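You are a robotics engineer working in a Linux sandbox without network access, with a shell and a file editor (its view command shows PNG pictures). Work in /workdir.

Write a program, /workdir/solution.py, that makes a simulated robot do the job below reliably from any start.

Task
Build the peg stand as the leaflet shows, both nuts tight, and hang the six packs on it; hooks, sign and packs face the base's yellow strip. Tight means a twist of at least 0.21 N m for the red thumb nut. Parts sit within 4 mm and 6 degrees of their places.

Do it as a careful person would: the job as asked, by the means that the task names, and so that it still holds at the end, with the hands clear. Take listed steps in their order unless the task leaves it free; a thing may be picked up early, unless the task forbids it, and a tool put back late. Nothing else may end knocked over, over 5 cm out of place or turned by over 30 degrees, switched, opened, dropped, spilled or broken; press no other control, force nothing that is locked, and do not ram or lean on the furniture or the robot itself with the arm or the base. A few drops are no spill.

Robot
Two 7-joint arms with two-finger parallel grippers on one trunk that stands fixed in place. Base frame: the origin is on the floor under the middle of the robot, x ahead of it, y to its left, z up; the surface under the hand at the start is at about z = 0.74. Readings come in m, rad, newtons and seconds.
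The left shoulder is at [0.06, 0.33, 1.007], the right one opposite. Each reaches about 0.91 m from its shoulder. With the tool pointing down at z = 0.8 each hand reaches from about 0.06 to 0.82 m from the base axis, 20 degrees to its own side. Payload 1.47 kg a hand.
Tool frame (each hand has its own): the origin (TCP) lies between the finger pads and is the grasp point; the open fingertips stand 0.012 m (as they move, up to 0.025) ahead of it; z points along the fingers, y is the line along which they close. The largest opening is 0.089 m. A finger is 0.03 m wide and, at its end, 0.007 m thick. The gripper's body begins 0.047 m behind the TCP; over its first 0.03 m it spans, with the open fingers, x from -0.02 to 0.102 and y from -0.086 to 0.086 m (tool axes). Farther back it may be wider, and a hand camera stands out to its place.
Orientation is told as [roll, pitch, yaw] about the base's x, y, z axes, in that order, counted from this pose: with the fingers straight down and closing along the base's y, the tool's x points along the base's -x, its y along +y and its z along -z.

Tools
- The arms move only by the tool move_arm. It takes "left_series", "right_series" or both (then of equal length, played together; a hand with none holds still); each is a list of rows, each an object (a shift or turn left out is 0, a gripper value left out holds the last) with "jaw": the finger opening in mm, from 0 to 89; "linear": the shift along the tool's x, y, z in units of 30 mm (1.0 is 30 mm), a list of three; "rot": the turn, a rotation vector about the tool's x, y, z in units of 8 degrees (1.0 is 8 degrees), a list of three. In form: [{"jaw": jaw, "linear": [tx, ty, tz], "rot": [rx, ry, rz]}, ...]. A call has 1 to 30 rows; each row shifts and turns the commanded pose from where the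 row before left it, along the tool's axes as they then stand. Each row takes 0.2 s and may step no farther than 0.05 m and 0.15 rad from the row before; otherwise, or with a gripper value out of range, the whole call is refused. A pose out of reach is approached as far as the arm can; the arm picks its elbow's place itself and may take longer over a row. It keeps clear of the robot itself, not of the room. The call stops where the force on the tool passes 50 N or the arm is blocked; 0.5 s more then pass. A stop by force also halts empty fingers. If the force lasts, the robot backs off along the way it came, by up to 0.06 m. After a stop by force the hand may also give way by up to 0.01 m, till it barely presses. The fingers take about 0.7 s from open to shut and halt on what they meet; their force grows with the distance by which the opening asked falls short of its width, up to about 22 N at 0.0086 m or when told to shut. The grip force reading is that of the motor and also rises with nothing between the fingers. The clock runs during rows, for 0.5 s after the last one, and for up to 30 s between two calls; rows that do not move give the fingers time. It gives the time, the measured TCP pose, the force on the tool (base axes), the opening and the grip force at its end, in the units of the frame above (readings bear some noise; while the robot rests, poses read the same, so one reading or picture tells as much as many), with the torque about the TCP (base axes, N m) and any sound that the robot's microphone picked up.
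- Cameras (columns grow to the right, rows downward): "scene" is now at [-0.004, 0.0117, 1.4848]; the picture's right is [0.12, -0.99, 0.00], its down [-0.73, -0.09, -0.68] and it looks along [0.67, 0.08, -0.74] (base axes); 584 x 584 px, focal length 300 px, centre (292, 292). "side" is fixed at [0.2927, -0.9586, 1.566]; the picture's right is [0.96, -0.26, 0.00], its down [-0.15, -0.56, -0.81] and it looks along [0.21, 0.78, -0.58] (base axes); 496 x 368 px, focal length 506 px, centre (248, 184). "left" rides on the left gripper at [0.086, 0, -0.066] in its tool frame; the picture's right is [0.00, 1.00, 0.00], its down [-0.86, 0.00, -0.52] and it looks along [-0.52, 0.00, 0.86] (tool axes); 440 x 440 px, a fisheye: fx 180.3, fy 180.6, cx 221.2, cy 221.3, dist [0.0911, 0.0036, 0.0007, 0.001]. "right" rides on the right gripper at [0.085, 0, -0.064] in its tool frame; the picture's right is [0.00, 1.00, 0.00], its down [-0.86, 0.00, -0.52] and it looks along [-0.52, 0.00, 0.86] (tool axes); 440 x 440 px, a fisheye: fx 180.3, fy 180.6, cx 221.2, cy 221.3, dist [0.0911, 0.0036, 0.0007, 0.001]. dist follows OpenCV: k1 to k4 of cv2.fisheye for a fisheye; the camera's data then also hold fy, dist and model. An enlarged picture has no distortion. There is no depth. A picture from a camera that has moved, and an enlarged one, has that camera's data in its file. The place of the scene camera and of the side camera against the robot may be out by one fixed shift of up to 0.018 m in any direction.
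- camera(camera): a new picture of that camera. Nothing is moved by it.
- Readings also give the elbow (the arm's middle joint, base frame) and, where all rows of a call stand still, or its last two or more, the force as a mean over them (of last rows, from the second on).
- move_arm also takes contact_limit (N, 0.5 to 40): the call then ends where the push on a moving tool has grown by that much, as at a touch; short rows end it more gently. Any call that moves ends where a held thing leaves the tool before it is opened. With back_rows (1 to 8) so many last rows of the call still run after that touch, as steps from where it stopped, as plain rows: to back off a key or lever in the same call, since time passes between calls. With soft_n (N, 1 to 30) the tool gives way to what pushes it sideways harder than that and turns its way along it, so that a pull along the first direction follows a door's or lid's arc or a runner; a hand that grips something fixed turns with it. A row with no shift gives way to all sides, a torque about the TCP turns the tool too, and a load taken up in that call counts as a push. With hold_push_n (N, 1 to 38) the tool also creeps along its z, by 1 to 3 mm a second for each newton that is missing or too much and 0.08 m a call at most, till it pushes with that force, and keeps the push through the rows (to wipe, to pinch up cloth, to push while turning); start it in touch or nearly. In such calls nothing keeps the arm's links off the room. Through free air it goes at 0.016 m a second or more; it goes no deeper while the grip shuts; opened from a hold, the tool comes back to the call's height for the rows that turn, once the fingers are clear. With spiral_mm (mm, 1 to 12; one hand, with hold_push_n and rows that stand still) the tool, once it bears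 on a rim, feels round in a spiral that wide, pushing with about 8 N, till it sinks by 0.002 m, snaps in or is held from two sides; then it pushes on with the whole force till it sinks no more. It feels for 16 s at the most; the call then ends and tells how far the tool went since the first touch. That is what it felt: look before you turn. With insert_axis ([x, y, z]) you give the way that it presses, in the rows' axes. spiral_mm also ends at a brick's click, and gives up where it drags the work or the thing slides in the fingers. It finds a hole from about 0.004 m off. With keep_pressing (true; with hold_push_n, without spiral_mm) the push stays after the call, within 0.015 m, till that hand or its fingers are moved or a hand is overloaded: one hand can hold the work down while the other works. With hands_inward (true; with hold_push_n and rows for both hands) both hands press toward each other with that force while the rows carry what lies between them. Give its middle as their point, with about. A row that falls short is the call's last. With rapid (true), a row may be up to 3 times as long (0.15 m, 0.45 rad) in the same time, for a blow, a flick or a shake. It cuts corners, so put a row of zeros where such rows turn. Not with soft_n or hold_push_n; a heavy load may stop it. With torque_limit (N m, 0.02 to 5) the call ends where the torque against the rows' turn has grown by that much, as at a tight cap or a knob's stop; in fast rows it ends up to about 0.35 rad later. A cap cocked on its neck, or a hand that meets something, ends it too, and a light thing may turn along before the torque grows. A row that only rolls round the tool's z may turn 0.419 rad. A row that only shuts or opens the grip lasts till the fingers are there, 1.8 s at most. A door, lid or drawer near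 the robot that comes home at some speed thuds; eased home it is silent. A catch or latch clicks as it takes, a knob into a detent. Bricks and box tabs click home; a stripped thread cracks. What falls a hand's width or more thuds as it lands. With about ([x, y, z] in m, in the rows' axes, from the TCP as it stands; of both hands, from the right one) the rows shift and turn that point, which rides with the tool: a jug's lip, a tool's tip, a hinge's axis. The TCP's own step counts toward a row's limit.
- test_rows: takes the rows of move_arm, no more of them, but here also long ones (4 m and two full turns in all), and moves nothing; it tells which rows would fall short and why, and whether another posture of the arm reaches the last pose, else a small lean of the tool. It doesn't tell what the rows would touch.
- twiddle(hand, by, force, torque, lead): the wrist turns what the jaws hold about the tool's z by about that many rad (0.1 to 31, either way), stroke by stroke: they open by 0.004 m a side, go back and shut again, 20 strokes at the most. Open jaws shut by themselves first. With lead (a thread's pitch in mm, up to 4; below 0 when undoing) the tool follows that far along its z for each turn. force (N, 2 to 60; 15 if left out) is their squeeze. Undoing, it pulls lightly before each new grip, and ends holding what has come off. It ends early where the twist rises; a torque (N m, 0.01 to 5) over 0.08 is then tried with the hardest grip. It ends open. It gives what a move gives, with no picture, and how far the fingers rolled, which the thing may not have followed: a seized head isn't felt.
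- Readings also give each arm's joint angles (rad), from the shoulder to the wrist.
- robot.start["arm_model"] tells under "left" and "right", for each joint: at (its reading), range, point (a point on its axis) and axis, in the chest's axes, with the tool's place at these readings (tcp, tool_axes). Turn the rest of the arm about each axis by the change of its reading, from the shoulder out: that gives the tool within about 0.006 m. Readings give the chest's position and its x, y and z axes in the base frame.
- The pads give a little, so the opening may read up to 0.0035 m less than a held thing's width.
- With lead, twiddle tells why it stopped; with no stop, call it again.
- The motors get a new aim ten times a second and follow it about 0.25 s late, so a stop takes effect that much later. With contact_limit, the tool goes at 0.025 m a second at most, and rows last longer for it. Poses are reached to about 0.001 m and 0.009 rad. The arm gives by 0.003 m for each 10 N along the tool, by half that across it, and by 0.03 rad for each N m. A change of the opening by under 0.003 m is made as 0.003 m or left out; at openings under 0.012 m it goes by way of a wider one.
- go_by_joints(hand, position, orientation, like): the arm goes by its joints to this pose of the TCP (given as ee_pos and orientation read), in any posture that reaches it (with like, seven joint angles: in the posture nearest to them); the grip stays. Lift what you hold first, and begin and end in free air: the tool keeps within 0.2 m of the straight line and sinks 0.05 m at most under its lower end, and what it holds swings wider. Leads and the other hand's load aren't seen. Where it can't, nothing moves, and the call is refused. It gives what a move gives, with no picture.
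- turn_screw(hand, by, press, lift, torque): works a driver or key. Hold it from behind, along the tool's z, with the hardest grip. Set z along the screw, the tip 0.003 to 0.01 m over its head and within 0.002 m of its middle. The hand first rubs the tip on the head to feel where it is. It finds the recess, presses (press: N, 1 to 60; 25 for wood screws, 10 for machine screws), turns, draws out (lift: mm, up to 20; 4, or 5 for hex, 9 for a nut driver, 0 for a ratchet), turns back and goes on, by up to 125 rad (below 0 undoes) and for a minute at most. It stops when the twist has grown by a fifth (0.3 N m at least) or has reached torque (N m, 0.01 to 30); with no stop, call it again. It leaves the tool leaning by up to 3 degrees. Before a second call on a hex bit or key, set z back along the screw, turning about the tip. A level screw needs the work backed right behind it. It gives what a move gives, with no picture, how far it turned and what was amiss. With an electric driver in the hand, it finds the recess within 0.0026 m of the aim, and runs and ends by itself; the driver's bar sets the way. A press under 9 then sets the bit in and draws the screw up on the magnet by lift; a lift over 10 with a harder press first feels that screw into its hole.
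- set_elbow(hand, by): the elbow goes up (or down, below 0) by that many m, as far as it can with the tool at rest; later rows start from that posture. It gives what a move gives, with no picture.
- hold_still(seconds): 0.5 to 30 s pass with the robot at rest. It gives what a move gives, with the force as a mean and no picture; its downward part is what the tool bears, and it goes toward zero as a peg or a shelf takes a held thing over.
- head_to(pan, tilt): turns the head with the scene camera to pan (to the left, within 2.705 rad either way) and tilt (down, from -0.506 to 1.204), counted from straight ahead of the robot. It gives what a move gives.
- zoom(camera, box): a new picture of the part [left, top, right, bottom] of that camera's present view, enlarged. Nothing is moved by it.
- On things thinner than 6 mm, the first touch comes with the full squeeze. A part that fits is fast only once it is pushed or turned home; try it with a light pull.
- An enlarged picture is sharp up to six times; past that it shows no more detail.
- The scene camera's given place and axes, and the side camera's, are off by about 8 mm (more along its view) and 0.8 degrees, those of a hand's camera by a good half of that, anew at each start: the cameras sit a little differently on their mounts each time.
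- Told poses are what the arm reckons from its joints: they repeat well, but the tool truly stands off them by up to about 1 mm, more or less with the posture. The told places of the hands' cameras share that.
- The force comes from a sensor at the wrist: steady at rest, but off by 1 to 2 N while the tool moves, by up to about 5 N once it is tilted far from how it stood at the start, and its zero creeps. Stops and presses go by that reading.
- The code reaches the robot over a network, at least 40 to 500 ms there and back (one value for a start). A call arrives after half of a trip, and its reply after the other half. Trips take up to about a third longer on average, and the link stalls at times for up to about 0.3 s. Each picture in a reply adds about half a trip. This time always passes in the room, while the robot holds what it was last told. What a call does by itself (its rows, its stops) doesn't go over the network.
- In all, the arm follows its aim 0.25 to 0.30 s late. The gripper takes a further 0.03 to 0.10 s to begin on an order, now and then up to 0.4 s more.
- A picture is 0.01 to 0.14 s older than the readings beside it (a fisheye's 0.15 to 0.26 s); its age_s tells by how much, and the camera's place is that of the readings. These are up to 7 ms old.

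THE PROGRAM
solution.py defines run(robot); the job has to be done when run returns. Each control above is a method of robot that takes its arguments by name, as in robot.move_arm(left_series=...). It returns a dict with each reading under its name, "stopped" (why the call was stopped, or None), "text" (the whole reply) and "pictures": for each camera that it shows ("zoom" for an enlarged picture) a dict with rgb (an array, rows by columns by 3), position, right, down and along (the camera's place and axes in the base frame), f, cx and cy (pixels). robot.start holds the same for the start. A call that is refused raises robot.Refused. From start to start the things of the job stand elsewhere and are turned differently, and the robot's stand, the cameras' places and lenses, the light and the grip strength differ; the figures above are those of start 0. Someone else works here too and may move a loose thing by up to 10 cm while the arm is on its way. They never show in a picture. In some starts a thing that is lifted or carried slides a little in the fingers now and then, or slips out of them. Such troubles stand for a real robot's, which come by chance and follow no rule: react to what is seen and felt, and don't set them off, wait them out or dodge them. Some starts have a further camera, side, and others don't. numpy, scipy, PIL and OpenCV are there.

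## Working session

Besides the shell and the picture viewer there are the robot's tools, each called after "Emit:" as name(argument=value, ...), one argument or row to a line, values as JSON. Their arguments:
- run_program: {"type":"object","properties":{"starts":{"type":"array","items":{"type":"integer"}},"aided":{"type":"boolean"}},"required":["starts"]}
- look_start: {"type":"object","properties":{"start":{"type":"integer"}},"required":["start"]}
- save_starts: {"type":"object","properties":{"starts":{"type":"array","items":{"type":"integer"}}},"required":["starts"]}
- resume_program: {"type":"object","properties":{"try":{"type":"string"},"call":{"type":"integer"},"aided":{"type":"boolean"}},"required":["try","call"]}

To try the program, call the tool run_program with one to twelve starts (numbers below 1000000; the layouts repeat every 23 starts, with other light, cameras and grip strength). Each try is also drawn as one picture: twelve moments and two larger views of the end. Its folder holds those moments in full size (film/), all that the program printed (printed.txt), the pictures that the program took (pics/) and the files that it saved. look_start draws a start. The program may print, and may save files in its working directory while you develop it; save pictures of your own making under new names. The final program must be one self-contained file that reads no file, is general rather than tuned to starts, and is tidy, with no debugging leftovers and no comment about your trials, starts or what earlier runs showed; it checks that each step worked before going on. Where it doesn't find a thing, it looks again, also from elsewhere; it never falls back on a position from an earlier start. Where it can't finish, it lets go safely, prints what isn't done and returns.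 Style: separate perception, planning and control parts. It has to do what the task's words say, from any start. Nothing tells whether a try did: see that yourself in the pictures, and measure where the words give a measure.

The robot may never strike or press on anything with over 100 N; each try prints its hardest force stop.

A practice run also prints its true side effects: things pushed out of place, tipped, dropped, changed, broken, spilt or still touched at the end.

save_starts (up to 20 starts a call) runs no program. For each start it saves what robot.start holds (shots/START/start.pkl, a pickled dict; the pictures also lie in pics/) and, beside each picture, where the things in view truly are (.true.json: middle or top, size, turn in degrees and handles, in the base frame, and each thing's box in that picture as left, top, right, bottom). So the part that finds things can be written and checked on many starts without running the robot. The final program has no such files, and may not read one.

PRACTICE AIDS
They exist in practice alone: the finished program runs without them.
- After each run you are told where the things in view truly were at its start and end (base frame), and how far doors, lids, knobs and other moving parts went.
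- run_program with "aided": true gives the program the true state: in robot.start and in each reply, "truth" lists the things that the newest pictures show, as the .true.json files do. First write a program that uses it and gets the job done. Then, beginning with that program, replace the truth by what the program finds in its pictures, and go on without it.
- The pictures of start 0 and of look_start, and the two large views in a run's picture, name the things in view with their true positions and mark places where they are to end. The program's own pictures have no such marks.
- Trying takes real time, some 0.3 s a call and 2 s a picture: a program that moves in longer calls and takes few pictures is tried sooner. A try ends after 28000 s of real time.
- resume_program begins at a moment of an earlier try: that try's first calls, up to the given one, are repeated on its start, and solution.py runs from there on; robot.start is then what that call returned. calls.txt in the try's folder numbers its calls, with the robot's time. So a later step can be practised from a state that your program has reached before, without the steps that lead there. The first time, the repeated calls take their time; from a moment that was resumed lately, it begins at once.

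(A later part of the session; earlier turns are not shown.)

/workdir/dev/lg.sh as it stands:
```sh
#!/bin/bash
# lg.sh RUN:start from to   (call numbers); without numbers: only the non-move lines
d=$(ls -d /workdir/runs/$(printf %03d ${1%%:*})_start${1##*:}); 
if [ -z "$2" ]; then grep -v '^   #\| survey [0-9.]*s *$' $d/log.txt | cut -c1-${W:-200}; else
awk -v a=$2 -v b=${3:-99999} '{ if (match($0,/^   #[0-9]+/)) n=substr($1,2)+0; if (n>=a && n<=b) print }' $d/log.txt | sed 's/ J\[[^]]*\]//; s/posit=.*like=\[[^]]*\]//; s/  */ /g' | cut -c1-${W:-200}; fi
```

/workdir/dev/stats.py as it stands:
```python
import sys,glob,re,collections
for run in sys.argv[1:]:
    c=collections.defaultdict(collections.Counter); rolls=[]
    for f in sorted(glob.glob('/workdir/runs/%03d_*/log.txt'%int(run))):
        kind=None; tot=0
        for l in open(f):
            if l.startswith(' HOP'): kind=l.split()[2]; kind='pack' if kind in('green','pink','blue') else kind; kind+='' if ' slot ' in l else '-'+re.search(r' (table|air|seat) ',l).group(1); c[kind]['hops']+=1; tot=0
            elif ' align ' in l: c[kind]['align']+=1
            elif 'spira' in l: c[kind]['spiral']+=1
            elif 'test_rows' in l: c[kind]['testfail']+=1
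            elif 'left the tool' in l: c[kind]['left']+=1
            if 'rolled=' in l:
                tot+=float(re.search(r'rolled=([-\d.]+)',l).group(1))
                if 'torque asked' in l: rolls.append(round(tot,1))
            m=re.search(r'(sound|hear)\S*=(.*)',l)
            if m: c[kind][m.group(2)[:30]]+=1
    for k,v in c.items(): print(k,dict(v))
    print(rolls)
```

```bash
cd /workdir && W=170 dev/lg.sh 26:329 | grep -v "inspect\|^== " | sed -n '1,60p' | tail -42
```

```text
 o0188 align 0.7s slid[ 0.2 -0.  -0. ]/0  hook e[ 0.5 -1.7 -0.6] a-0 t0/1; bar e[ 0.4 -0.8 -0. ] a1 t0/0
 o0197 seen_in 0.1s hook for t m0.87 off[-0.8 -0.8  1.1]/1 sits  hook e[-0.6  0.2  0.6] a-0 t1/1
 HOP left hook [538.1 273.1 783.2] y-98 l1 -> [649.7 -27.9 911. ] y-92 l0 slot grip [-6.9  0.  15.9] y0 t20 w26 c0.0 cpu 42
 o0217 align 0.9s slid[-0.1 -0.1 -0. ]/0  hook e[ 0.5 -1.2 -0.6] a-0 t0/2; bar e[-0.2 -0.7 -0. ] a0 t0/0
 o0227 seen_in 0.1s hook for t m0.82 off[-1.  -0.1  0.6]/1 sits  hook e[ 0.1 -0.4  0.1] a-0 t0/1
 HOP left hook [545.  332.  784.6] y-101 l3 -> [ 646.4 -107.6  911. ] y-92 l0 slot grip [-10.1   0.   14.4] y0 t30 w26 c0.0 cpu 44
 o0245 align 0.8s slid[-0.1  0.  -0. ]/0  hook e[ 0.5 -0.6  0.4] a-0 t0/4; bar e[-0.5 -0.3 -0. ] a0 t0/0
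 o0255 seen_in 0.1s hook for t m0.71 off[-1.  -0.1  1.8]/2 sits  hook e[0.  0.2 1.3] a1 t1/2
 HOP right sign [473.8 -23.3 740. ] y-88 l0 -> [649.2 -27.4 911. ] y-93 l0 slot grip [ 2.2  0.  40.3] y0 t10 w3 c0.0 cpu 45
 o0276 align 1.1s slid[-0.   0.   1.4]/0  sign e[-2.1 -0.1  1.8] a0 t1/0; base e[-0.5 -0.1 -0. ] a0 t0/0
 o0286 seen_in 0.2s sign m0.83 off[-0.8 -0.3  0.7]/0 sits  sign e[-1.8 -0.   1.2] a0 t0/0
 HOP left nut [712.8 296.8 739.1] y-97 l0 -> [654.1 103.  919. ] y-93 l0 slot grip [ 0.  0. 28.] y0 t0 w28 c0.0 cpu 47
 o0304 align 0.9s slid[-0.  -0.1 -0. ]/0  nut e[-0.6 -0.9 -0.9] a-10 t0/0; base e[ 1.1 -0.5 -0. ] a1 t0/0
 o0317 seen_in 0.1s left nut m0.93 off[ 0.4 -0.2 -0.2]/0 sits  nut e[ 0.  -0.6 -0.2] a6 t0/0
 HOP left nut [738.4 153.6 739.3] y113 l0 -> [410.   0. 740.] y112 l0 table grip [ 0.  0. 28.] y0 t0 w28 c0.0 cpu 54
 o0343 survey 0.5s  lack ['nut'] 
 o0345 head_clues 0.1s nut [[414, 0, 737], [416, 0, 740], [392, 14, 740], [392, -14, 740], [418, 26, 740]] lack ['nut'] 
 o0357 study 6.4s nut at [414.8   1.  738. ]: True  nut e[-1.1  0.1  0. ] a-11 t0/0
 HOP right nut [409.9   1.1 740. ] y-115 l0 -> [ 645. -157.  919.] y-92 l0 slot grip [ 0.  0. 28.] y0 t0 w28 c0.0 cpu 62
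 o0371 align 0.9s slid[-0.1  0.  -0. ]/0  nut e[-1.9  1.6  0.9] a-11 t0/0; base e[ 1.4  0.7 -0. ] a1 t0/0
 o0381 align 0.8s slid[-0.2  0.  -0.1]/0  nut e[-2.   1.6  0.5] a-11 t0/0; base e[ 1.6  0.6 -0. ] a0 t0/0
 o0389 align 0.9s slid[-0.3  0.  -0.1]/0  nut e[-1.6  2.3  0.2] a-11 t0/0; base e[ 1.6  0.5 -0. ] a0 t0/0
right nut: the right nut does not go in
 MISHAP #396 Mishap('the right nut does not go in')
 o0402 survey 0.5s  lack ['nut'] 
 o0404 head_clues 0.1s nut [[308, 106, 740], [418, -1, 952]] lack ['nut'] 
 o0417 study 5.9s nut at [308.8 106.  740. ]: False lack ['nut'] 
 o0431 study 6.4s nut at [418.8  -1.2 952.6]: False lack ['nut'] 
 o0485 study 5.8s nut at [ 435.  -355.7  740. ]: False lack ['nut'] 
right nut: no part for the right nut is found within reach
 MISHAP #492 Mishap('no part for the right nut is found within reach')
 o0492 survey 0.4s  lack ['nut'] 
 o0494 head_clues 0.1s nut [[311, 108, 740], [418, -1, 952]] lack ['nut'] 
 o0507 study 5.5s nut at [311.9 108.5 740. ]: False lack ['nut'] 
 o0522 study 6.0s nut at [418.8  -1.2 952.6]: False lack ['nut'] 
right nut: no part for the right nut is found within reach
 MISHAP #570 Mishap('no part for the right nut is found within reach')
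 o0570 survey 0.6s  lack ['nut'] 
 o0572 head_clues 0.1s nut [[311, 108, 740], [418, -1, 952]] lack ['nut'] 
 o0585 study 5.5s nut at [311.9 108.5 740. ]: False lack ['nut'] 
 o0600 study 5.5s nut at [418.8  -1.2 952.6]: False lack ['nut'] 
 o0654 study 5.6s nut at [ 435.5 -354.3  740. ]: False lack ['nut'] 
```

```bash
cd /workdir && W=170 dev/lg.sh 26:334 | grep -v "inspect\|^== " | sed -n '1,200p' | grep -n "" | sed -n '20,75p'
```

```text
20: o0185 survey 0.6s   hook e[4.8 2.1 0.5] a1 t3/1
21: HOP left bar [483.8  14.7 740. ] y82 l0 -> [660.8  43.2 895. ] y91 l0 slot grip [ 0.   0.  26.8] y0 t0 w25 c0.0 cpu 46
22: o0200 align 0.9s slid[ 0.4 -0.1  0.6]/0  bar e[0.3 0.1 0.5] a1 t0/0; base e[ 0.7  0.3 -0. ] a-0 t0/0
23: o0212 seen_in 0.1s cross bar m0.72 off[-0.2  0.8  0.6]/0 sits  bar e[1.6 0.1 0.6] a-0 t0/0
24: o0216 survey 0.5s   hook e[4.8 2.1 0.5] a1 t3/1
25: HOP left hook [629.5 363.6 783.4] y-77 l2 -> [659.5 122.9 911. ] y-89 l0 slot grip [ 0.   0.  17.1] y0 t0 w26 c0.0 cpu 48
26: o0230 align 0.7s slid[-0.2  0.1 -0.1]/0  hook e[1.1 0.3 0.4] a-0 t0/1; bar e[ 0.7  0.2 -0. ] a-0 t0/0
27: o0238 seen_in 0.1s hook for t m0.80 off[-0.7 -1.1  0.7]/1 sits  hook e[0.1 0.5 0.2] a-0 t1/1
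28: o0243 survey 0.5s   hook e[5.8 2.1 0.5] a1 t3/1
29: HOP left hook [616.4 422.6 783.2] y-77 l2 -> [660.7  43.1 911. ] y-89 l0 slot grip [-3.5  0.  16.8] y0 t10 w26 c0.0 cpu 50
30: o0257 align 0.8s slid[ 0.3  0.1 -0. ]/0  hook e[ 0.7 -0.9  0.1] a0 t0/2; bar e[ 0.3  0.3 -0. ] a-0 t0/0
31: o0266 seen_in 0.1s hook for t m0.85 off[-0.5 -0.2  0.2]/1 sits  hook e[ 0.5  0.6 -0.3] a-1 t1/2
32: o0270 survey 0.5s   hook e[5.8 2.1 0.5] a1 t3/1
33: HOP left hook [645.  306.2 781.5] y-76 l3 -> [661.  -37.2 911. ] y-89 l0 slot grip [-6.9  0.  15.9] y0 t20 w26 c0.0 cpu 52
34: o0284 align 0.7s slid[-0.3  0.  -0.2]/0  hook e[ 0.9 -0.4 -0.4] a-1 t0/1; bar e[ 0.6  0.7 -0. ] a-0 t0/0
35: o0292 seen_in 0.1s hook for t m0.77 off[-0.   0.1 -0.1]/3 sits  hook e[ 1.   0.4 -0.6] a0 t3/2
36: HOP left sign [739.6 230.2 741.2] y-0 l0 -> [660.7  43.3 911. ] y-89 l0 slot grip [-2.2  0.  40.3] y180 t10 w3 c0.0 cpu 53
37: o0314 align 1.3s slid[-0.1 -0.1 -0.3]/0  sign e[ 0.8  0.7 -0.5] a-0 t0/0; base e[ 0.4  1.  -0. ] a-0 t0/0
38: o0324 seen_in 0.2s sign m0.79 off[ 0.5  1.4 -0.4]/0 sits  sign e[1.8 0.2 0.1] a-0 t0/0
39: HOP left nut [793.  451.6 741.1] y165 l0 -> [460.   0. 740.] y158 l0 table grip [ 5.4  0.  30.8] y0 t15 w28 c0.5 cpu 66
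40: o0348 survey 0.6s  lack ['nut'] 
41: o0350 head_clues 0.1s nut [[465, 0, 740], [467, 0, 740], [494, 14, 740], [493, -15, 740], [464, 26, 740]] lack ['nut'] 
42: o0362 study 6.1s nut at [465.8  -0.1 741. ]: True  nut e[0.6 0.  1.6] a-8 t0/0
43: HOP left nut [459.6   0.  741.6] y132 l0 -> [658.3 173.6 919. ] y91 l0 slot grip [ 0.  0. 28.] y0 t0 w28 c0.0 cpu 74
44: o0377 align 0.9s slid[-1.4 -0.8  1.3]/2  nut e[ 1.2  1.3 -0.6] a-9 t2/0; base e[ 1.1  0.7 -0. ] a0 t0/0
45: o0389 seen_in 0.1s left nut m0.51 off[0.5 0.4 0.1]/0 sits  nut e[1.  1.  0.1] a9 t0/0
46: HOP left nut [479.6 333.6 754.5] y-169 l91 -> [460.   0. 746.] y45 l0 table grip [14.9  0.  26.2] y180 t30 w28 c0.7 cpu 82
47: o0415 survey 0.5s  lack ['nut'] 
48: o0417 head_clues 0.1s nut [[467, -3, 752], [472, -5, 740], [490, -28, 740], [454, -27, 740], [441, -3, 740]] lack ['nut'] 
49: o0430 study 6.4s nut at [467.9  -3.2 752. ]: True  nut e[0.9 0.8 1.3] a-3 t0/0
50: HOP right nut [464.9  -6.2 741.3] y140 l0 -> [663.6 -86.5 919. ] y91 l0 slot grip [ 0.  0. 28.] y0 t0 w28 c0.0 cpu 90
51: o0445 align 0.9s slid[ 0.1 -0.  -0. ]/0  nut e[-0.2  0.9  0.6] a-4 t0/0; base e[ 1. -0. -0.] a0 t0/0
52: o0458 seen_in 0.1s right nut m0.63 off[ 0.1 -1.2  0.8]/0 sits  nut e[0.5 0.7 0.8] a-3 t0/0
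53: HOP right green [ 558.7 -209.7  744.1] y-84 l3 -> [632.4 122.2 800.5] y-89 l0 slot grip [ 0.  -8.7 85.2] y90 t25 w55 c0.2 cpu 92
54: o0478 align 0.3s slid[ 0. -0.  0.]/0  green e[1.6 0.2 1.2] a0 t0/0; hook e[0.7 0.  0.1] a0 t0/2
55: o0489 seen_in 0.1s rear green m0.77 off[-0.1 -0.1  0.9]/1 sits  green e[0.1 0.1 1. ] a-0 t1/0
56: HOP right pink [ 630.4 -206.7  744. ] y-90 l1 -> [634.   42.2 800.5] y-89 l0 slot grip [ 0.  -5.1 86.9] y90 t25 w55 c0.0 cpu 94
57: o0510 align 0.5s slid[-1.6  0.1 -0.5]/0  pink e[1.9 0.2 1.3] a0 t1/1; hook e[2.3 0.7 0.5] a0 t1/2
58: o0522 seen_in 0.1s rear pink  m0.76 off[ 0.1  0.7 -0.1]/1 sits  pink e[1.1 0.4 0.4] a1 t1/1
59: HOP right blue [ 694.9 -201.3  744. ] y-83 l1 -> [635.7 -37.8 800.5] y-89 l0 slot grip [ 0.  -2.9 87.7] y90 t15 w55 c0.0 cpu 96
60: o0540 align 0.5s slid[-0.4  0.1 -0.8]/0  blue e[1.6 0.1 1.2] a0 t0/0; hook e[ 3.   0.1 -0.5] a0 t0/2
61: o0552 seen_in 0.1s rear blue  m0.77 off[-0.3 -0.3  1.7]/1 sits  blue e[0.2 0.5 1.1] a-0 t0/0
62: HOP right green [ 703.3 -292.5  744. ] y-90 l2 -> [607.7 121.7 800.5] y-89 l0 slot grip [ 0.  -9.3 86.9] y90 t8 w55 c0.4 cpu 97
63: o0569 align 0.5s slid[ 0.2 -0.1  0. ]/0  green e[ 2.5 -0.2  0.9] a-1 t0/1; hook e[ 1.7  0.4 -0.1] a0 t1/2
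64: o0582 seen_in 0.1s front gree m0.62 off[ 0.2 -0.8 -0.1]/1 sits  green e[ 0.4 -0.5  1.1] a-0 t1/0
65: HOP right pink [ 565.  -297.8  744.1] y-84 l3 -> [609.3  41.7 800.5] y-89 l0 slot grip [ 0.  -5.3 87.5] y90 t8 w55 c0.2 cpu 99
66: o0600 align 0.5s slid[-0.1 -0.1 -0. ]/0  pink e[ 1.2 -0.  -0.4] a-0 t0/1; hook e[ 2.4  0.3 -0.5] a0 t0/2
67: o0611 seen_in 0.1s front pink m0.73 off[-0.8 -0.5  1.2]/1 sits  pink e[-0.5  0.5  1.9] a0 t1/0
68: HOP right blue [ 636.4 -296.6  744. ] y-90 l1 -> [611.  -38.3 800.5] y-89 l0 slot grip [ 0.  -3.5 88.1] y90 t0 w55 c0.2 cpu 101
69: o0629 align 0.5s slid[ 0.1 -0.   0. ]/0  blue e[3.  0.2 0.8] a0 t0/0; hook e[ 3.1 -0.4 -0.9] a0 t1/2
70: o0642 seen_in 0.1s front blue m0.71 off[-1.2 -2.6  1.8]/0 OFF  blue e[0.  0.3 1.6] a0 t1/1
71: o0653 seen_in 0.1s rear green m0.74 off[0.6 1.1 1.9]/3 sits  green e[1.4 0.6 1.4] a0 t3/1
72: o0655 seen_in 0.1s front gree m0.72 off[ 0.3 -0.6  0.2]/1 sits  green e[1.1 0.4 0.7] a0 t1/0
73: o0659 seen_in 0.1s rear pink  m0.81 off[ 0.6 -4.1  1.6]/3 OFF  pink e[-4.1  0.6  1.1] a0 t3/2
74: o0661 seen_in 0.1s front pink m0.70 off[0.2 0.4 0.2]/1 sits  pink e[0.8 0.5 0.7] a0 t1/0
75:rear pink pack: no part for the rear pink pack is found within reach
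```

```bash
cd /workdir && W=170 dev/lg.sh 26:334 | grep -v "inspect\|^== " | sed -n '75,100p'; echo; W=200 dev/lg.sh 26:329 369 404
```

```text
rear pink pack: no part for the rear pink pack is found within reach
 MISHAP #665 Mishap('no part for the rear pink pack is found within reach')
 o0665 survey 0.3s  lack ['pink'] 
 o0667 head_clues 0.1s pink [[686, 44, 801]] lack ['pink'] 
 o0679 study 7.3s pink at [686.4  44.5 801.8]: True  pink e[0.7 0.6 0.1] a180 t2/2
 HOP left pink [636.7  41.8 801.1] y90 l2 -> [475.   0. 740.] y30 l0 table grip [ 0.   0.5 88.1] y90 t0 w55 c0.0 cpu 114
rear pink pack: the pack is not where it was
 MISHAP #685 Mishap('the pack is not where it was')
 o0688 survey 0.3s  lack ['pink'] 
 o0690 head_clues 0.1s pink [[691, 44, 800]] lack ['pink'] 
 o0702 study 6.7s pink at [691.5  44.6 800.8]: True  pink e[0.9 0.8 1.2] a-180 t2/2
 HOP left pink [637.1  41.8 802.2] y90 l2 -> [475.   0. 740.] y150 l0 table grip [ 0.   0.5 88.1] y-90 t0 w55 c0.0 cpu 124
rear pink pack: the pack slipped
 MISHAP #720 Mishap('the pack slipped')
 o0723 survey 0.3s  lack ['pink'] 
 o0725 head_clues 0.1s pink [[799, 26, 740], [698, 25, 913]] lack ['pink'] 
 o0737 study 7.2s pink at [799.6  26.4 740. ]: False lack ['pink'] 
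 o0750 study 6.5s pink at [698.8  25.1 913.2]: True  pink e[-24.4  -4.9  68.1] a-157 t132/0
 HOP left pink [624.6  24.8 985.3] y114 l132 -> [497.  -46.8 768. ] y-60 l90 table grip [35.2  0.  51. ] y180 t115 w21 c1.2 cpu 145
rear pink pack: the pack is not where it was
 MISHAP #757 Mishap('the pack is not where it was')
 o0759 survey 0.2s  lack ['pink'] 
 o0761 head_clues 0.1s pink [[643, 27, 896], [799, 24, 740]] lack ['pink'] 
 o0773 study 6.8s pink at [643.9  27.9 897. ]: False lack ['pink'] 
 o0786 study 6.8s pink at [799.5  24.7 740. ]: False lack ['pink'] 
 o0805 study 6.9s pink at [ 777.8 -104.5  740. ]: True  pink e[-25.6  -4.2  70.2] a-153 t135/0

 #370 692s R 24 [ 645.1 -157.2 980.8] y-92 t0 F[-0.6 0.7 0.4] w28.0 
 #371 694s R 3 conta=4 [ 644.2 -156.3 969.9] y-92 t0 F[-0.2 0.9 0.2] w28.0 
 o0371 align 0.9s slid[-0.1 0. -0. ]/0 nut e[-1.9 1.6 0.9] a-11 t0/0; base e[ 1.4 0.7 -0. ] a1 t0/0
 #375 696s R 2 conta=4 [ 645.5 -155.3 961. ] y-92 t0 F[0. 0.5 0.6] w28.0 
 #376 697s R 1 conta=4 [ 644.3 -156.2 962.4] y-92 t0 F[-0.1 0.5 0.5] w28.0 
 #377 698s R 1 conta=4 [ 644.5 -156.1 962.3] y-93 t0 F[-0.1 0.6 0.6] w28.0 
 #378 699s R 2 conta=4 [ 645.7 -154.9 959.4] y-93 t0 F[-0.2 0.4 0.8] w28.0 row 2: TOUCH 
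 #379 717s R 6 hold_=10 spira=4 [ 646.6 -155.2 959.5] y-94 t0 F[ 0.2 -1. 7.7] w28.0 first touch=[0.0004, 0.0001, 0.0]
 #380 718s R 3 [ 644.7 -153.6 964.3] y-93 t0 F[0. 0.7 0.2] w28.0 
 #381 719s R 4 conta=4 [ 645. -156.1 981.5] y-92 t0 F[-0.4 0.5 0.4] w28.0 
 o0381 align 0.8s slid[-0.2 0. -0.1]/0 nut e[-2. 1.6 0.5] a-11 t0/0; base e[ 1.6 0.6 -0. ] a0 t0/0
 #385 722s R 4 conta=4 [ 644.5 -155.6 961.9] y-93 t0 F[0. 0.1 0.3] w28.0 
 #386 723s R 2 conta=4 [ 644.7 -155.6 959.2] y-93 t0 F[-0.4 0.3 1.1] w28.0 row 2: TOUCH 
 #387 741s R 6 hold_=10 spira=4 [ 645.6 -155.1 959.2] y-94 t1 F[ 0. -1.2 8. ] w28.0 first touch=[0.0002, 0.0003, 0.0]
 #388 742s R 3 [ 644.8 -153.6 964.6] y-93 t0 F[-0.2 0.5 -0.1] w28.0 
 #389 743s R 4 conta=4 [ 644.4 -156.4 981.2] y-93 t0 F[-0.7 0.5 0.3] w28.0 
 o0389 align 0.9s slid[-0.3 0. -0.1]/0 nut e[-1.6 2.3 0.2] a-11 t0/0; base e[ 1.6 0.5 -0. ] a0 t0/0
 #393 746s R 4 conta=4 [ 644.5 -155.8 961.9] y-93 t0 F[-0.1 0.6 0.5] w28.0 
 #394 748s R 2 conta=4 [ 645.2 -156.2 959.2] y-93 t0 F[-0.5 0.3 0.8] w28.0 row 2: TOUCH 
 #395 765s R 6 hold_=10 spira=4 [ 645.9 -155.4 959.2] y-93 t1 F[-0.1 0.9 8.8] w28.0 first touch=[0.0005, 0.0005, 0.0]
 #396 766s R 3 [ 645.6 -157.3 964.6] y-92 t0 F[0.1 0.4 0.3] w28.0 
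right nut: the right nut does not go in
 MISHAP #396 Mishap('the right nut does not go in')
 #397 768s R 8 conta=8 [ 645.9 -156.7 1000. ] y-92 t0 F[-0.4 0.5 0.3] w28.0 
 #399 777s R 22 [412.1 -1.1 980.5] y-90 t0 F[0.2 0.4 0. ] w0.0 row 14: the held thing left the tool heard=thud
 #400 778s R 1 jaw42 [412.3 -0.6 980.7] y-90 t0 F[0. 0.8 0.3] w42.4 heard=thud
 #402 782s R 13 [ 465.6 -565.5 1068.3] y-164 t0 F[0.5 0.8 1.1] w42.4 
 o0402 survey 0.5s lack ['nut'] 
 o0404 head_clues 0.1s nut [[308, 106, 740], [418, -1, 952]] lack ['nut'] 
```

```bash
cd /workdir && W=160 dev/lg.sh 26:331 | grep -v "inspect\|^== \|survey\|^[a-z]" | grep -n "" | grep -A60 -m1 "HOP right green\|HOP left green" | cut -c1-170; W=160 dev/lg.sh 26:331 | grep MISHAP | sed 's/#[0-9]*//' | sort | uniq -c
```

```text
44: HOP left green [ 442.1 -199.4  744. ] y-73 l0 -> [543.7 165.9 800.5] y-75 l0 slot grip [ 0.  -6.8 86.7] y90 t15 w55 c0.2 cpu 95
45: o0449 align 0.5s slid[-0.7  0.3  3.2]/1  green e[ 0.5  0.  -0.2] a0 t1/2; hook e[ 2.2  0.9 -1. ] a-1 t0/2
46: o0463 seen_in 0.1s rear green m0.77 off[-0.1 -1.8  0.8]/0 sits  green e[ 0.2  0.1 -0.1] a0 t0/1
47: HOP left pink [ 505.2 -182.5  744. ] y-78 l0 -> [564.   88.5 800.5] y-75 l0 slot grip [ 0.  -5.1 86.9] y90 t25 w55 c0.0 cpu 97
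48: o0481 align 0.5s slid[-0.1  0.  -0. ]/0  pink e[-0.4 -0.5  0.4] a-0 t0/1; hook e[1.5 0.7 0.1] a-1 t0/0
49: o0494 seen_in 0.1s rear pink  m0.73 off[-1.   0.5  0.6]/2 sits  pink e[-0.7  0.4  0.7] a-2 t2/2
50: HOP left blue [ 568.2 -165.4  744. ] y-73 l0 -> [584.2  11.1 800.5] y-75 l0 slot grip [ 0.  -5.1 86.9] y90 t25 w55 c0.0 cpu 98
51: o0512 align 0.5s slid[-0.4  0.  -0.1]/0  blue e[0.  0.8 0.3] a-0 t0/1; hook e[ 1.9 -0.2 -0.3] a-0 t1/2
52: o0525 seen_in 0.1s rear blue  m0.66 off[-0.8 -1.   1.1]/1 sits  blue e[-0.2  0.1  0.8] a-1 t2/2
53: HOP right green [ 591.9 -252.8  744. ] y-78 l0 -> [519.8 159.6 800.5] y-75 l0 slot grip [ 0.  -9.3 86.9] y90 t8 w55 c0.4 cpu 100
54: o0545 align 0.5s slid[-1.2 -0.4  1.3]/1  green e[0.7 0.6 0.2] a-0 t1/1; hook e[ 2.4  0.6 -0.8] a-0 t1/2
55: o0555 seen_in 0.1s front gree m0.76 off[-0.3 -0.4  0.1]/1 sits  green e[0.4 0.2 0. ] a-1 t1/1
56: HOP right pink [ 465.7 -286.5  744. ] y-73 l0 -> [540.1  82.3 800.5] y-75 l0 slot grip [ 0.  -3.5 88.1] y90 t0 w55 c0.2 cpu 102
57: o0574 align 0.6s slid[-0.2 -0.  -0.1]/0  pink e[ 0.9 -0.3 -0.9] a-0 t0/0; hook e[ 2.6  0.5 -1.3] a0 t1/2
58: o0589 seen_in 0.1s front pink m0.70 off[ 0.6 -0.2  1.3]/1 sits  pink e[-0.  -0.7  0.7] a-1 t1/1
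59: HOP right blue [ 528.8 -269.7  744. ] y-78 l0 -> [560.3   4.9 800.5] y-75 l0 slot grip [ 0.  -3.5 88.1] y90 t0 w55 c0.2 cpu 106
60: o0607 align 0.6s slid[-0.5 -0.7 12.5]/1  blue e[ 1.4  0.1 -0.2] a0 t1/1; hook e[ 1.9  0.9 -1.5] a0 t1/2
61: o0622 seen_in 0.2s front blue m0.62 off[ 0.1 -0.1  1.1]/1 sits  blue e[ 0.2 -0.7  0.3] a-0 t1/1
62: o0630 seen_in 0.1s rear green m0.81 off[ 0.6 -4.5  1. ]/1 OFF  green e[-2.6 -0.8  0.5] a-1 t1/2
63: o0632 seen_in 0.2s front gree m0.70 off[ 0.6 -1.1  1.4]/1 sits  green e[-1.1 -0.2  1.9] a-1 t1/1
64: MISHAP #636 Mishap('no part for the rear green pack is found within reach')
65: o0638 head_clues 0.1s green [[586, 178, 801]] lack ['green'] 
66: o0650 study 7.6s green at [586.8 178.6 801.2]: True  green e[-0.3 -0.   0.8] a179 t2/2
67: HOP left green [543.5 165.4 801.8] y104 l2 -> [350.   0. 740.] y90 l0 table grip [ 0.   0.5 88.1] y90 t0 w55 c0.0 cpu 120
68: MISHAP #665 Mishap('the pack slipped')
69: o0670 head_clues 0.1s green [[613, 265, 740], [552, 282, 875], [533, 182, 750], [742, 305, 740], [544, 223, 936]] lack ['green'] 
70: o0682 study 6.5s green at [613.5 265.7 740. ]: False lack ['green'] 
71: o0695 study 7.1s green at [552.3 282.5 875.5]: False lack ['green'] 
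72: o0707 study 7.7s green at [533.1 182.1 750. ]: False lack ['green'] 
73: o0719 study 6.5s green at [742.6 305.4 740. ]: False lack ['green'] 
74: o0731 study 6.7s green at [544.4 224.  936. ]: False lack ['green'] 
75: o0752 study 7.3s green at [635.6 128.5 740. ]: False lack ['green'] 
76: o0769 study 6.0s green at [531.9 263.9 740. ]: False lack ['green'] 
77: o0781 study 7.0s green at [499.4 191.2 750. ]: False lack ['green'] 
78: MISHAP #802 Mishap('no part for the rear green pack is found within reach')
79: o0804 head_clues 0.1s green [[618, 261, 740], [552, 282, 875], [540, 228, 832], [537, 177, 750], [736, 237, 740]] lack ['green'] 
80: o0817 study 6.5s green at [618.5 261.4 740. ]: False lack ['green'] 
81: o0830 study 6.6s green at [552.3 282.5 875.5]: False lack ['green'] 
82: o0841 study 6.5s green at [540.9 228.6 832. ]: True  green e[0.1 1.  1.2] a0 t2/1
83: NUDGE left green [530.2 209.2 802.2] y-77 l2 [526.2 208.8 934.4] y45 t0 [-25.   43.3   0. ]
84: o0855 head_clues 0.1s green [[547, 274, 801], [639, 255, 740], [501, 200, 898], [533, 189, 750], [536, 279, 740]] lack ['green'] 
85: o0867 study 6.3s green at [547.9 274.3 801.2]: False lack ['green'] 
86: o0879 study 6.4s green at [639.3 255.7 740. ]: False lack ['green'] 
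87: o0891 study 6.4s green at [501.5 200.6 898. ]: False lack ['green'] 
88: o0904 study 6.3s green at [533.1 189.5 750. ]: False lack ['green'] 
89: o0917 study 6.2s green at [536.3 279.4 740. ]: False lack ['green'] 
90: o0938 study 7.1s green at [637.  144.6 740. ]: False lack ['green'] 
91: o0955 study 6.7s green at [591.6 237.1 740. ]: False lack ['green'] 
92: MISHAP #977 Mishap('no part for the rear green pack is found within reach')
93: o0979 head_clues 0.1s green [[547, 274, 801], [639, 255, 740], [501, 200, 898], [533, 189, 750], [536, 279, 740]] lack ['green'] 
94: o0992 study 7.2s green at [547.9 274.3 801.2]: False lack ['green'] 
95: o1004 study 7.6s green at [639.3 255.7 740. ]: False lack ['green'] 
96: o1016 study 7.4s green at [501.5 200.6 898. ]: False lack ['green'] 
97: o1029 study 7.2s green at [533.1 189.5 750. ]: False lack ['green'] 
98: o1042 study 7.8s green at [536.3 279.4 740. ]: False lack ['green'] 
99: o1063 study 6.6s green at [636.9 143.1 740. ]: False lack ['green'] 
100: o1080 study 8.5s green at [591.5 236.5 740. ]: False lack ['green'] 
101: MISHAP #1102 Mishap('no part for the rear green pack is found within reach')
102: o1104 head_clues 0.1s green [[547, 274, 801], [639, 255, 740], [501, 200, 898], [533, 189, 750], [536, 279, 740]] lack ['green'] 
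103: o1117 study 8.3s green at [547.9 274.3 801.2]: False lack ['green'] 
104: o1127 study 4.6s green at [639.3 255.7 740. ]: False lack ['green'] 
     12  MISHAP  Mishap('no part for the rear green pack is found within reach')
      1  MISHAP  Mishap('the fingers did not close on the nut as they should')
      1  MISHAP  Mishap('the pack slipped')
      1  MISHAP  Mishap('the rear green pack could not be fitted')
```

```bash
cd /workdir && cat dev/mv.py; python3 dev/mv.py 26:329/371 26:329/304
```

```text
# mv.py RUN:start/n ...  -> small montage of the views of these observer calls
exec(open('/workdir/dev/replay.py').read().replace("__name__=='__main__'","False"))
ims=[]
for a in sys.argv[1:]:
    run,n=a.split('/'); job=load(run,int(n))
    try: out=job.redo(); print(a,job.rec['method'],out if isinstance(out,(bool,np.bool_)) else '')
    except Mishap as m: print(a,'mishap',m)
    ims+=[draw(v,job.world.bodies,440/v.size[1]) for v in job.views]
mont('/tmp/a.png',ims,3 if ims[0].shape[1]<700 else 1)
26:329/371 align 
26:329/304 align 
```

View /tmp/a.png

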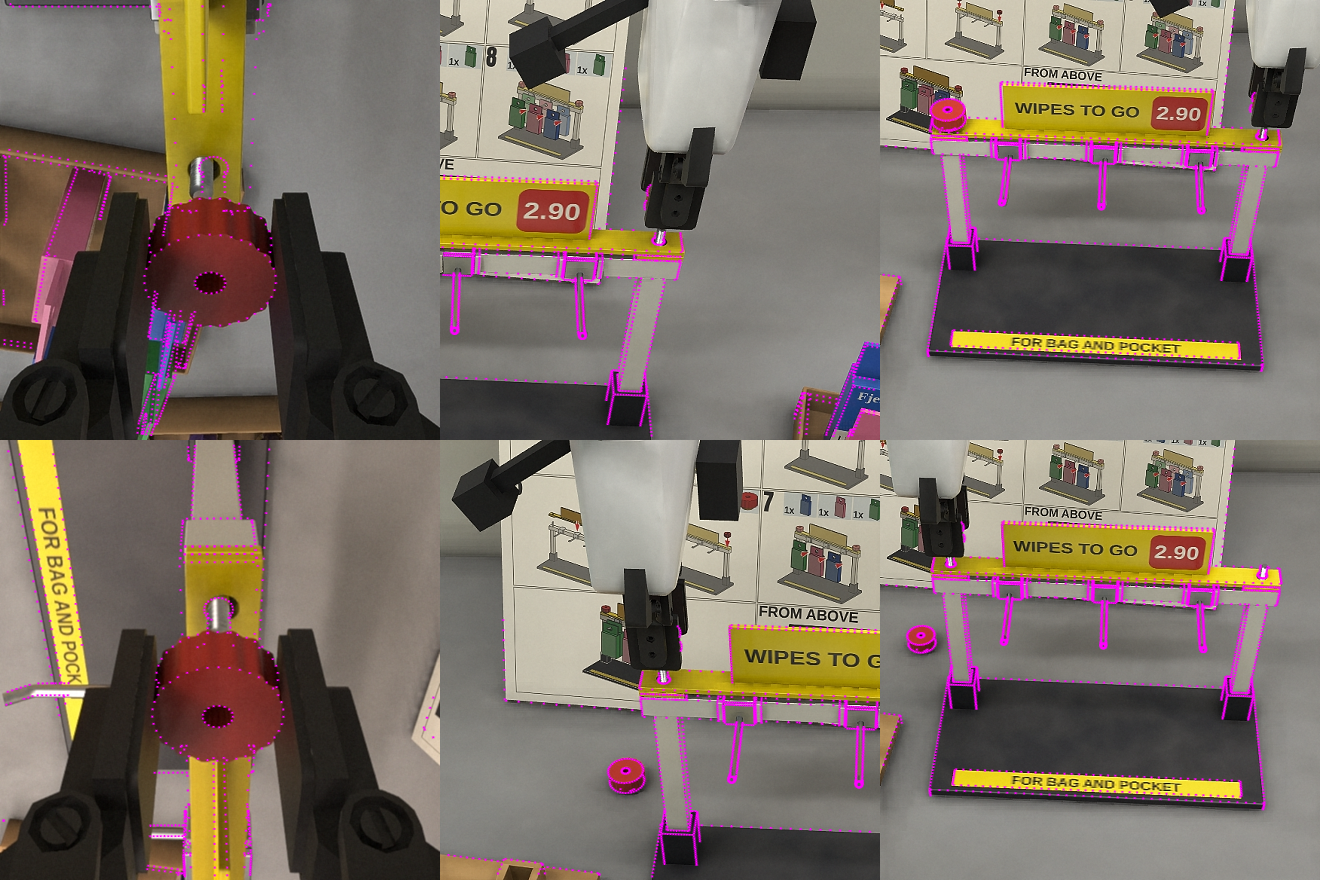

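```bash
cd /workdir && python3 dev/stats.py 26 25; grep -h "seen_in" runs/026_start33[235]/log.txt | tail -60 | grep -E "rear|front" | cut -c1-130 | awk '{print}' | tail -50; for s in 332 333 335; do W=160 dev/lg.sh 26:$s | grep "MISHAP\|NUDGE\|END"; done
```

```text
post {'hops': 13, 'align': 13, 'spiral': 2}
bar {'hops': 7, 'align': 6}
hook {'hops': 18, 'align': 19, 'spiral': 2}
sign {'hops': 6, 'align': 6}
nut {'hops': 13, 'align': 14, 'spiral': 3, 'left': 1, 'thud': 2}
nut-table {'hops': 10}
pack {'hops': 32, 'align': 30, 'left': 2}
pack-table {'hops': 9, 'left': 2}
pack-seat {'hops': 8}
sign-table {'hops': 3, 'left': 4}
[37.8, 38.0, 38.2, 38.1, 37.8, 37.8, 37.5, 37.7, 37.7, 37.6, 38.0]
sign-table {'hops': 4}
bar-table {'hops': 2, 'left': 2}
post {'hops': 12, 'align': 12, 'spiral': 2}
bar {'hops': 6, 'align': 6}
hook {'hops': 18, 'align': 18}
sign {'hops': 6, 'align': 6, 'spiral': 1}
nut {'hops': 11, 'align': 11, 'spiral': 1}
pack {'hops': 28, 'align': 31}
nut-table {'hops': 19}
pack-seat {'hops': 4}
pack-table {'hops': 2}
[37.7, 37.2, 37.8, 37.9, 37.6, 37.3, 40.2, 37.8, 38.1, 37.9, 38.0]
 o0621 seen_in 0.1s rear blue  m0.73 off[ 0.6  5.9 -2. ]/2 OFF  blue e[ 4.5 -0.2 -4.3] a1 t3/2
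 o0644 seen_in 0.1s rear blue  m0.68 off[ 2.6  1.5 -2.6]/2 OFF  blue e[ 2.1  0.5 -3.1] a-0 t2/2
 o0671 seen_in 0.1s rear blue  m0.71 off[ 1.7 -2.1 -2.1]/1 sits  blue e[ 1.7  0.7 -2.6] a1 t1/1
 o0720 seen_in 0.1s front gree m0.62 off[2.6 1.8 2.5]/1 OFF  green e[-1.   0.8  2.7] a-0 t1/1
 o0808 seen_in 0.1s front pink m0.76 off[ 3.3 -0.2 -1.4]/3 OFF  pink e[ 0.5 -0.6 -2.1] a-0 t3/3
 o0827 seen_in 0.1s front pink m0.59 off[ 3.7  0.4 -2. ]/2 OFF  pink e[ 0.5 -0.8 -1.5] a-0 t2/2
 o0848 seen_in 0.1s front pink m0.56 off[ 3.   2.7 -2. ]/3 OFF  pink e[ 1.8 -1.3 -2.5] a1 t3/3
 o0869 seen_in 0.1s front pink m0.56 off[ 2.8 -1.7 -2. ]/2 sits  pink e[-0.6  0.2 -1.5] a-0 t2/2
 o0900 seen_in 0.1s front blue m0.66 off[ 2.9  0.7 -0.5]/2 OFF  blue e[-1.7  0.8  0.3] a0 t2/2
 o0911 seen_in 0.1s rear green m0.68 off[0.9 2.5 0.6]/3 sits  green e[0.4 0.7 0.1] a0 t3/2
 o0913 seen_in 0.1s front gree m0.67 off[0.6 1.7 0.8]/3 sits  green e[0.  1.  1.3] a-0 t2/1
 o0917 seen_in 0.1s rear pink  m0.74 off[1.5 0.6 2. ]/3 sits  pink e[-0.5  0.4  1.5] a-0 t3/1
 o0919 seen_in 0.2s front pink m0.71 off[ 1.8 -1.6  0.5]/2 sits  pink e[-0.4  0.2  1. ] a-0 t2/2
 o0925 seen_in 0.1s rear blue  m0.74 off[ 1.9 -2.4 -0. ]/2 sits  blue e[-1.7 -0.5 -0.5] a-0 t2/2
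 o0927 seen_in 0.1s front blue m0.60 off[2.2 0.8 0.6]/1 sits  blue e[-1.1  0.8  1.1] a0 t1/2
 o0439 seen_in 0.1s rear green m0.74 off[0.4 7.3 0.5]/1 OFF  green e[ 1.7 -0.3 -0.4] a-0 t0/1
 o0462 seen_in 0.1s rear green m0.73 off[1.7 2.4 1.3]/3 sits  green e[ 1.5  0.1 -0.2] a-0 t3/3
 o0490 seen_in 0.1s rear pink  m0.73 off[-0.2 -4.2  0.3]/1 OFF  pink e[ 0.9 -0.1  0.9] a-0 t0/0
 o0512 seen_in 0.1s rear pink  m0.75 off[1.4 2.6 0.9]/1 sits  pink e[ 1.6 -0.3  0.4] a0 t1/1
 o0545 seen_in 0.1s rear blue  m0.75 off[ 0.1 -0.6  0.7]/1 sits  blue e[0.7 0.2 0.7] a1 t1/1
 o0581 seen_in 0.1s front gree m0.70 off[-0.3  1.6 -0.6]/1 sits  green e[ 1.4 -0.3  0.4] a1 t1/1
 o0612 seen_in 0.1s front pink m0.62 off[-0.5 -1.1  0.7]/1 sits  pink e[0.1 0.2 1.5] a1 t1/1
 o0646 seen_in 0.1s front blue m0.74 off[-0.2 -0.9  0.5]/1 sits  blue e[0.8 0.2 1.1] a1 t1/1
 o0654 seen_in 0.1s rear green m0.78 off[ 2.6 -1.4  0.6]/3 sits  green e[-2.4 -0.1  0.1] a-1 t3/2
 o0656 seen_in 0.1s front gree m0.68 off[1.1 0.8 0.2]/1 sits  green e[ 0.8 -0.6  0.7] a0 t1/1
 o0662 seen_in 0.1s rear pink  m0.80 off[1.4 3.8 0.4]/3 OFF  pink e[ 2.7 -0.6 -0.1] a1 t2/2
 o0664 seen_in 0.1s front pink m0.66 off[1.6 0.  0.3]/2 sits  pink e[ 0.6 -0.7  0.8] a1 t1/1
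 o0690 seen_in 0.1s rear blue  m0.77 off[ 0.3 -2.2  1.5]/4 sits  blue e[-0.2  0.8  1. ] a-1 t2/2
 o0692 seen_in 0.2s front blue m0.69 off[ 0.9 -0.7  0.7]/1 sits  blue e[0.8 0.4 1.2] a0 t1/1
 o0493 seen_in 0.1s rear green m0.77 off[-0.2  1.6  0.4]/2 sits  green e[ 0.6 -0.6  0.8] a1 t1/1
 o0522 seen_in 0.1s rear pink  m0.73 off[-0.4 -2.   1.2]/1 sits  pink e[ 0.1 -0.7  0.9] a0 t1/0
 o0551 seen_in 0.1s rear blue  m0.79 off[-0.1 -0.5  1.1]/2 sits  blue e[ 0.5 -0.6  0.6] a0 t2/2
 o0584 seen_in 0.1s front gree m0.77 off[-1.  -0.   0.1]/2 sits  green e[ 0.6 -0.8  0.5] a1 t2/2
 o0615 seen_in 0.1s front pink m0.74 off[-0.2 -1.2 -0.5]/0 sits  pink e[-0.7  0.  -0.1] a-0 t0/1
 o0649 seen_in 0.1s front blue m0.76 off[-0.3 -1.5  0.7]/1 sits  blue e[0.6 0.2 0.7] a-0 t0/0
 o0657 seen_in 0.1s rear green m0.78 off[0.4 0.5 1.1]/2 sits  green e[ 0.6 -0.9  0.6] a0 t2/2
 o0659 seen_in 0.1s front gree m0.74 off[0.2 0.1 0.5]/2 sits  green e[ 0.7 -0.3  1. ] a0 t2/2
 o0663 seen_in 0.1s rear pink  m0.76 off[ 0.2 -1.   0.2]/1 sits  pink e[ 0.7 -1.1 -0.3] a-0 t1/1
 o0665 seen_in 0.1s front pink m0.70 off[ 0.4 -1.2 -0.6]/1 sits  pink e[-0.4 -0.1 -0.1] a-0 t1/1
 o0671 seen_in 0.1s rear blue  m0.77 off[-0.5 -0.7  0.1]/1 sits  blue e[ 0.   0.1 -0.9] a-0 t0/2
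 o0673 seen_in 0.1s front blue m0.78 off[-0.4 -1.   1.1]/0 sits  blue e[0.1 0.1 1.1] a-0 t0/0
 o0300 inspect 0.0s MISHAP  nut e[-14.  -69.   -0.2] a4 t0/0
 MISHAP #301 Mishap('the nut is not where it was')
 MISHAP #518 Mishap('the pack slipped')
 MISHAP #742 Mishap('the pack slipped')
END #931 1682s cpu 149s real 2380s
 MISHAP #669 Mishap('no part for the rear pink pack is found within reach')
END #696 1366s cpu 94s real 2053s
 o0224 inspect 0.1s MISHAP  bar e[ -2.5 -71.2   0. ] a1 t0/0
 MISHAP #226 Mishap('the bar is not where it was')
END #677 1489s cpu 88s real 2145s
```

```bash
cd /workdir && W=170 dev/lg.sh 26:333 424 439;  W=170 dev/lg.sh 26:333 476 490; W=170 dev/lg.sh 26:332 606 622
```

```text
 #424 971s R 12 conta=6 [ 614.3 -201.9 829.2] y-25 t27 F[0.3 0.2 0.1] w67.2 
 #425 972s R 1 jaw53 [ 614.2 -201.7 829.2] y-25 t27 F[0.7 0.3 0.3] w55.2 
 #426 973s R 4 [ 613.9 -201.6 864.1] y-25 t27 F[ 0.6 0.5 -0.6] w55.2 
 #428 980s R 24 [561.2 151. 871.8] y-10 t25 F[ 0.8 0.4 -0.2] w55.2 
 o0428 align 0.3s slid[ 1.9 -0.1 -0.7]/2 green e[-1.1 0.3 0.7] a0 t2/2; hook e[1.8 1. 0.1] a-0 t0/2
 #431 982s R 4 [570.4 148.4 893.4] y-10 t23 F[ 0.4 0.1 -0.6] w55.2 
 #432 985s R 13 conta=3 [594. 144.2 889. ] y-10 t23 F[ 0.6 0.2 -0.5] w55.2 
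 #433 988s R 8 conta=3 [628.9 137.2 888.6] y-10 t23 F[0.2 0.1 0. ] w55.2 
 #434 988s R 1 conta=3 [628.6 138.3 889.6] y-10 t23 F[0.3 0.4 0. ] w55.2 
 #435 989s R 1 conta=3 [628.9 137.1 889.2] y-10 t23 F[ 0.2 0.4 -0.1] w55.2 
 #436 990s R 1 conta=3 [628.5 138. 888.4] y-10 t23 F[ 0.3 0.2 -0.3] w55.2 
 #437 992s R 2 conta=3 [630. 137.4 887.9] y-10 t23 F[-0.2 -0.7 0.7] w55.2 row 2: TOUCH 
 #438 993s R 1 jaw67 [629. 137.6 887.7] y-10 t23 F[ 0.4 0.2 -0.1] w67.2 
 #439 995s R 6 [617.5 140. 943.9] y-10 t23 F[ 0.2 0.2 -0.5] w67.2 
 o0439 seen_in 0.1s rear green m0.74 off[0.4 7.3 0.5]/1 OFF green e[ 1.7 -0.3 -0.4] a-0 t0/1
 #476 1041s R 1 jaw53 [ 676.8 -232.2 830.8] y-30 t25 F[0.4 0.4 0. ] w55.2 
 #477 1043s R 4 [ 676.3 -232.3 865.7] y-30 t25 F[ 0.4 0.5 -0.4] w55.2 
 #479 1051s R 30 [550.4 72. 872.7] y-10 t25 F[0.3 0.1 0. ] w55.2 
 o0479 align 0.5s slid[ 4.6 -0.2 9.3]/0 pink e[ 2. -0.2 0.4] a-0 t0/4; hook e[ 1.4 -0.4 0.6] a0 t0/1
 #483 1054s R 5 [557.6 67.7 906.7] y-9 t25 F[ 0.4 -0.2 -0.3] w55.2 
 #484 1055s R 1 [558.4 67.9 906.4] y-10 t25 F[ 0.6 0.2 -0.1] w55.2 
 #485 1058s R 13 conta=3 [581.2 63.7 900.9] y-9 t25 F[0.5 0.2 0.1] w55.2 
 #486 1060s R 8 conta=3 [615.3 58.6 900.9] y-10 t25 F[ 0.4 0.1 -0.2] w55.2 
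 #487 1061s R 1 conta=3 [616.5 58. 901.9] y-9 t25 F[ 0.1 0.2 -0.4] w55.2 
 #488 1063s R 3 conta=3 [616. 58.4 898.9] y-10 t25 F[0.3 0.2 1.2] w55.2 row 3: TOUCH 
 #489 1064s R 1 jaw67 [616. 58.3 898.8] y-10 t25 F[0.5 0.3 0.2] w66.8 
 #490 1066s R 5 [605.8 59.8 943.8] y-10 t25 F[0.6 0.4 0. ] w66.8 
 o0490 seen_in 0.1s rear pink m0.73 off[-0.2 -4.2 0.3]/1 OFF pink e[ 0.9 -0.1 0.9] a-0 t0/0
 #606 1258s R 1 jaw53 [ 593.3 -295.9 830.4] y-17 t28 F[-0.1 0.1 1.5] w55.2 
 #607 1260s R 4 [ 593.4 -296. 864.3] y-17 t28 F[-0.3 0.2 0.7] w55.2 
 #609 1264s R 17 [565.4 -22.6 872.6] y-5 t25 F[-0.6 0.1 1.1] w55.2 
 o0609 align 0.5s slid[-0.6 0.2 1. ]/1 blue e[ 0.9 -0. -1. ] a0 t1/3; hook e[ 2.3 0.2 -1.4] a0 t1/2
 #613 1266s R 3 [572.3 -24.4 894.1] y-3 t27 F[-0.4 0.3 0.9] w55.2 
 #614 1267s R 1 [573.6 -24.7 894. ] y-3 t27 F[-0.2 0.2 0.9] w55.2 
 #615 1268s R 1 [573.6 -25.9 893.8] y-4 t27 F[-0.5 0.5 0.9] w55.2 
 #616 1269s R 1 [572.7 -24.9 893.8] y-4 t27 F[-0.4 0.1 1.1] w55.2 
 #617 1272s R 13 conta=3 [596.5 -26.3 888.3] y-3 t27 F[-0.7 0.3 1.1] w55.2 
 #618 1274s R 8 conta=3 [632.2 -28.6 889.5] y-4 t26 F[-0.2 0.6 1.1] w55.2 
 #619 1276s R 2 conta=3 [632.3 -28.5 888.6] y-3 t27 F[-0.2 0.3 2. ] w55.2 row 2: TOUCH 
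 #620 1276s R 1 jaw67 [632.3 -28.5 888.5] y-3 t27 F[-0.1 0.5 1.5] w66.8 
 #621 1278s R 6 [619. -27.2 942.6] y-3 t27 F[-0.3 0.1 1.4] w67.2 
 o0621 seen_in 0.1s rear blue m0.73 off[ 0.6 5.9 -2. ]/2 OFF blue e[ 4.5 -0.2 -4.3] a1 t3/2
```

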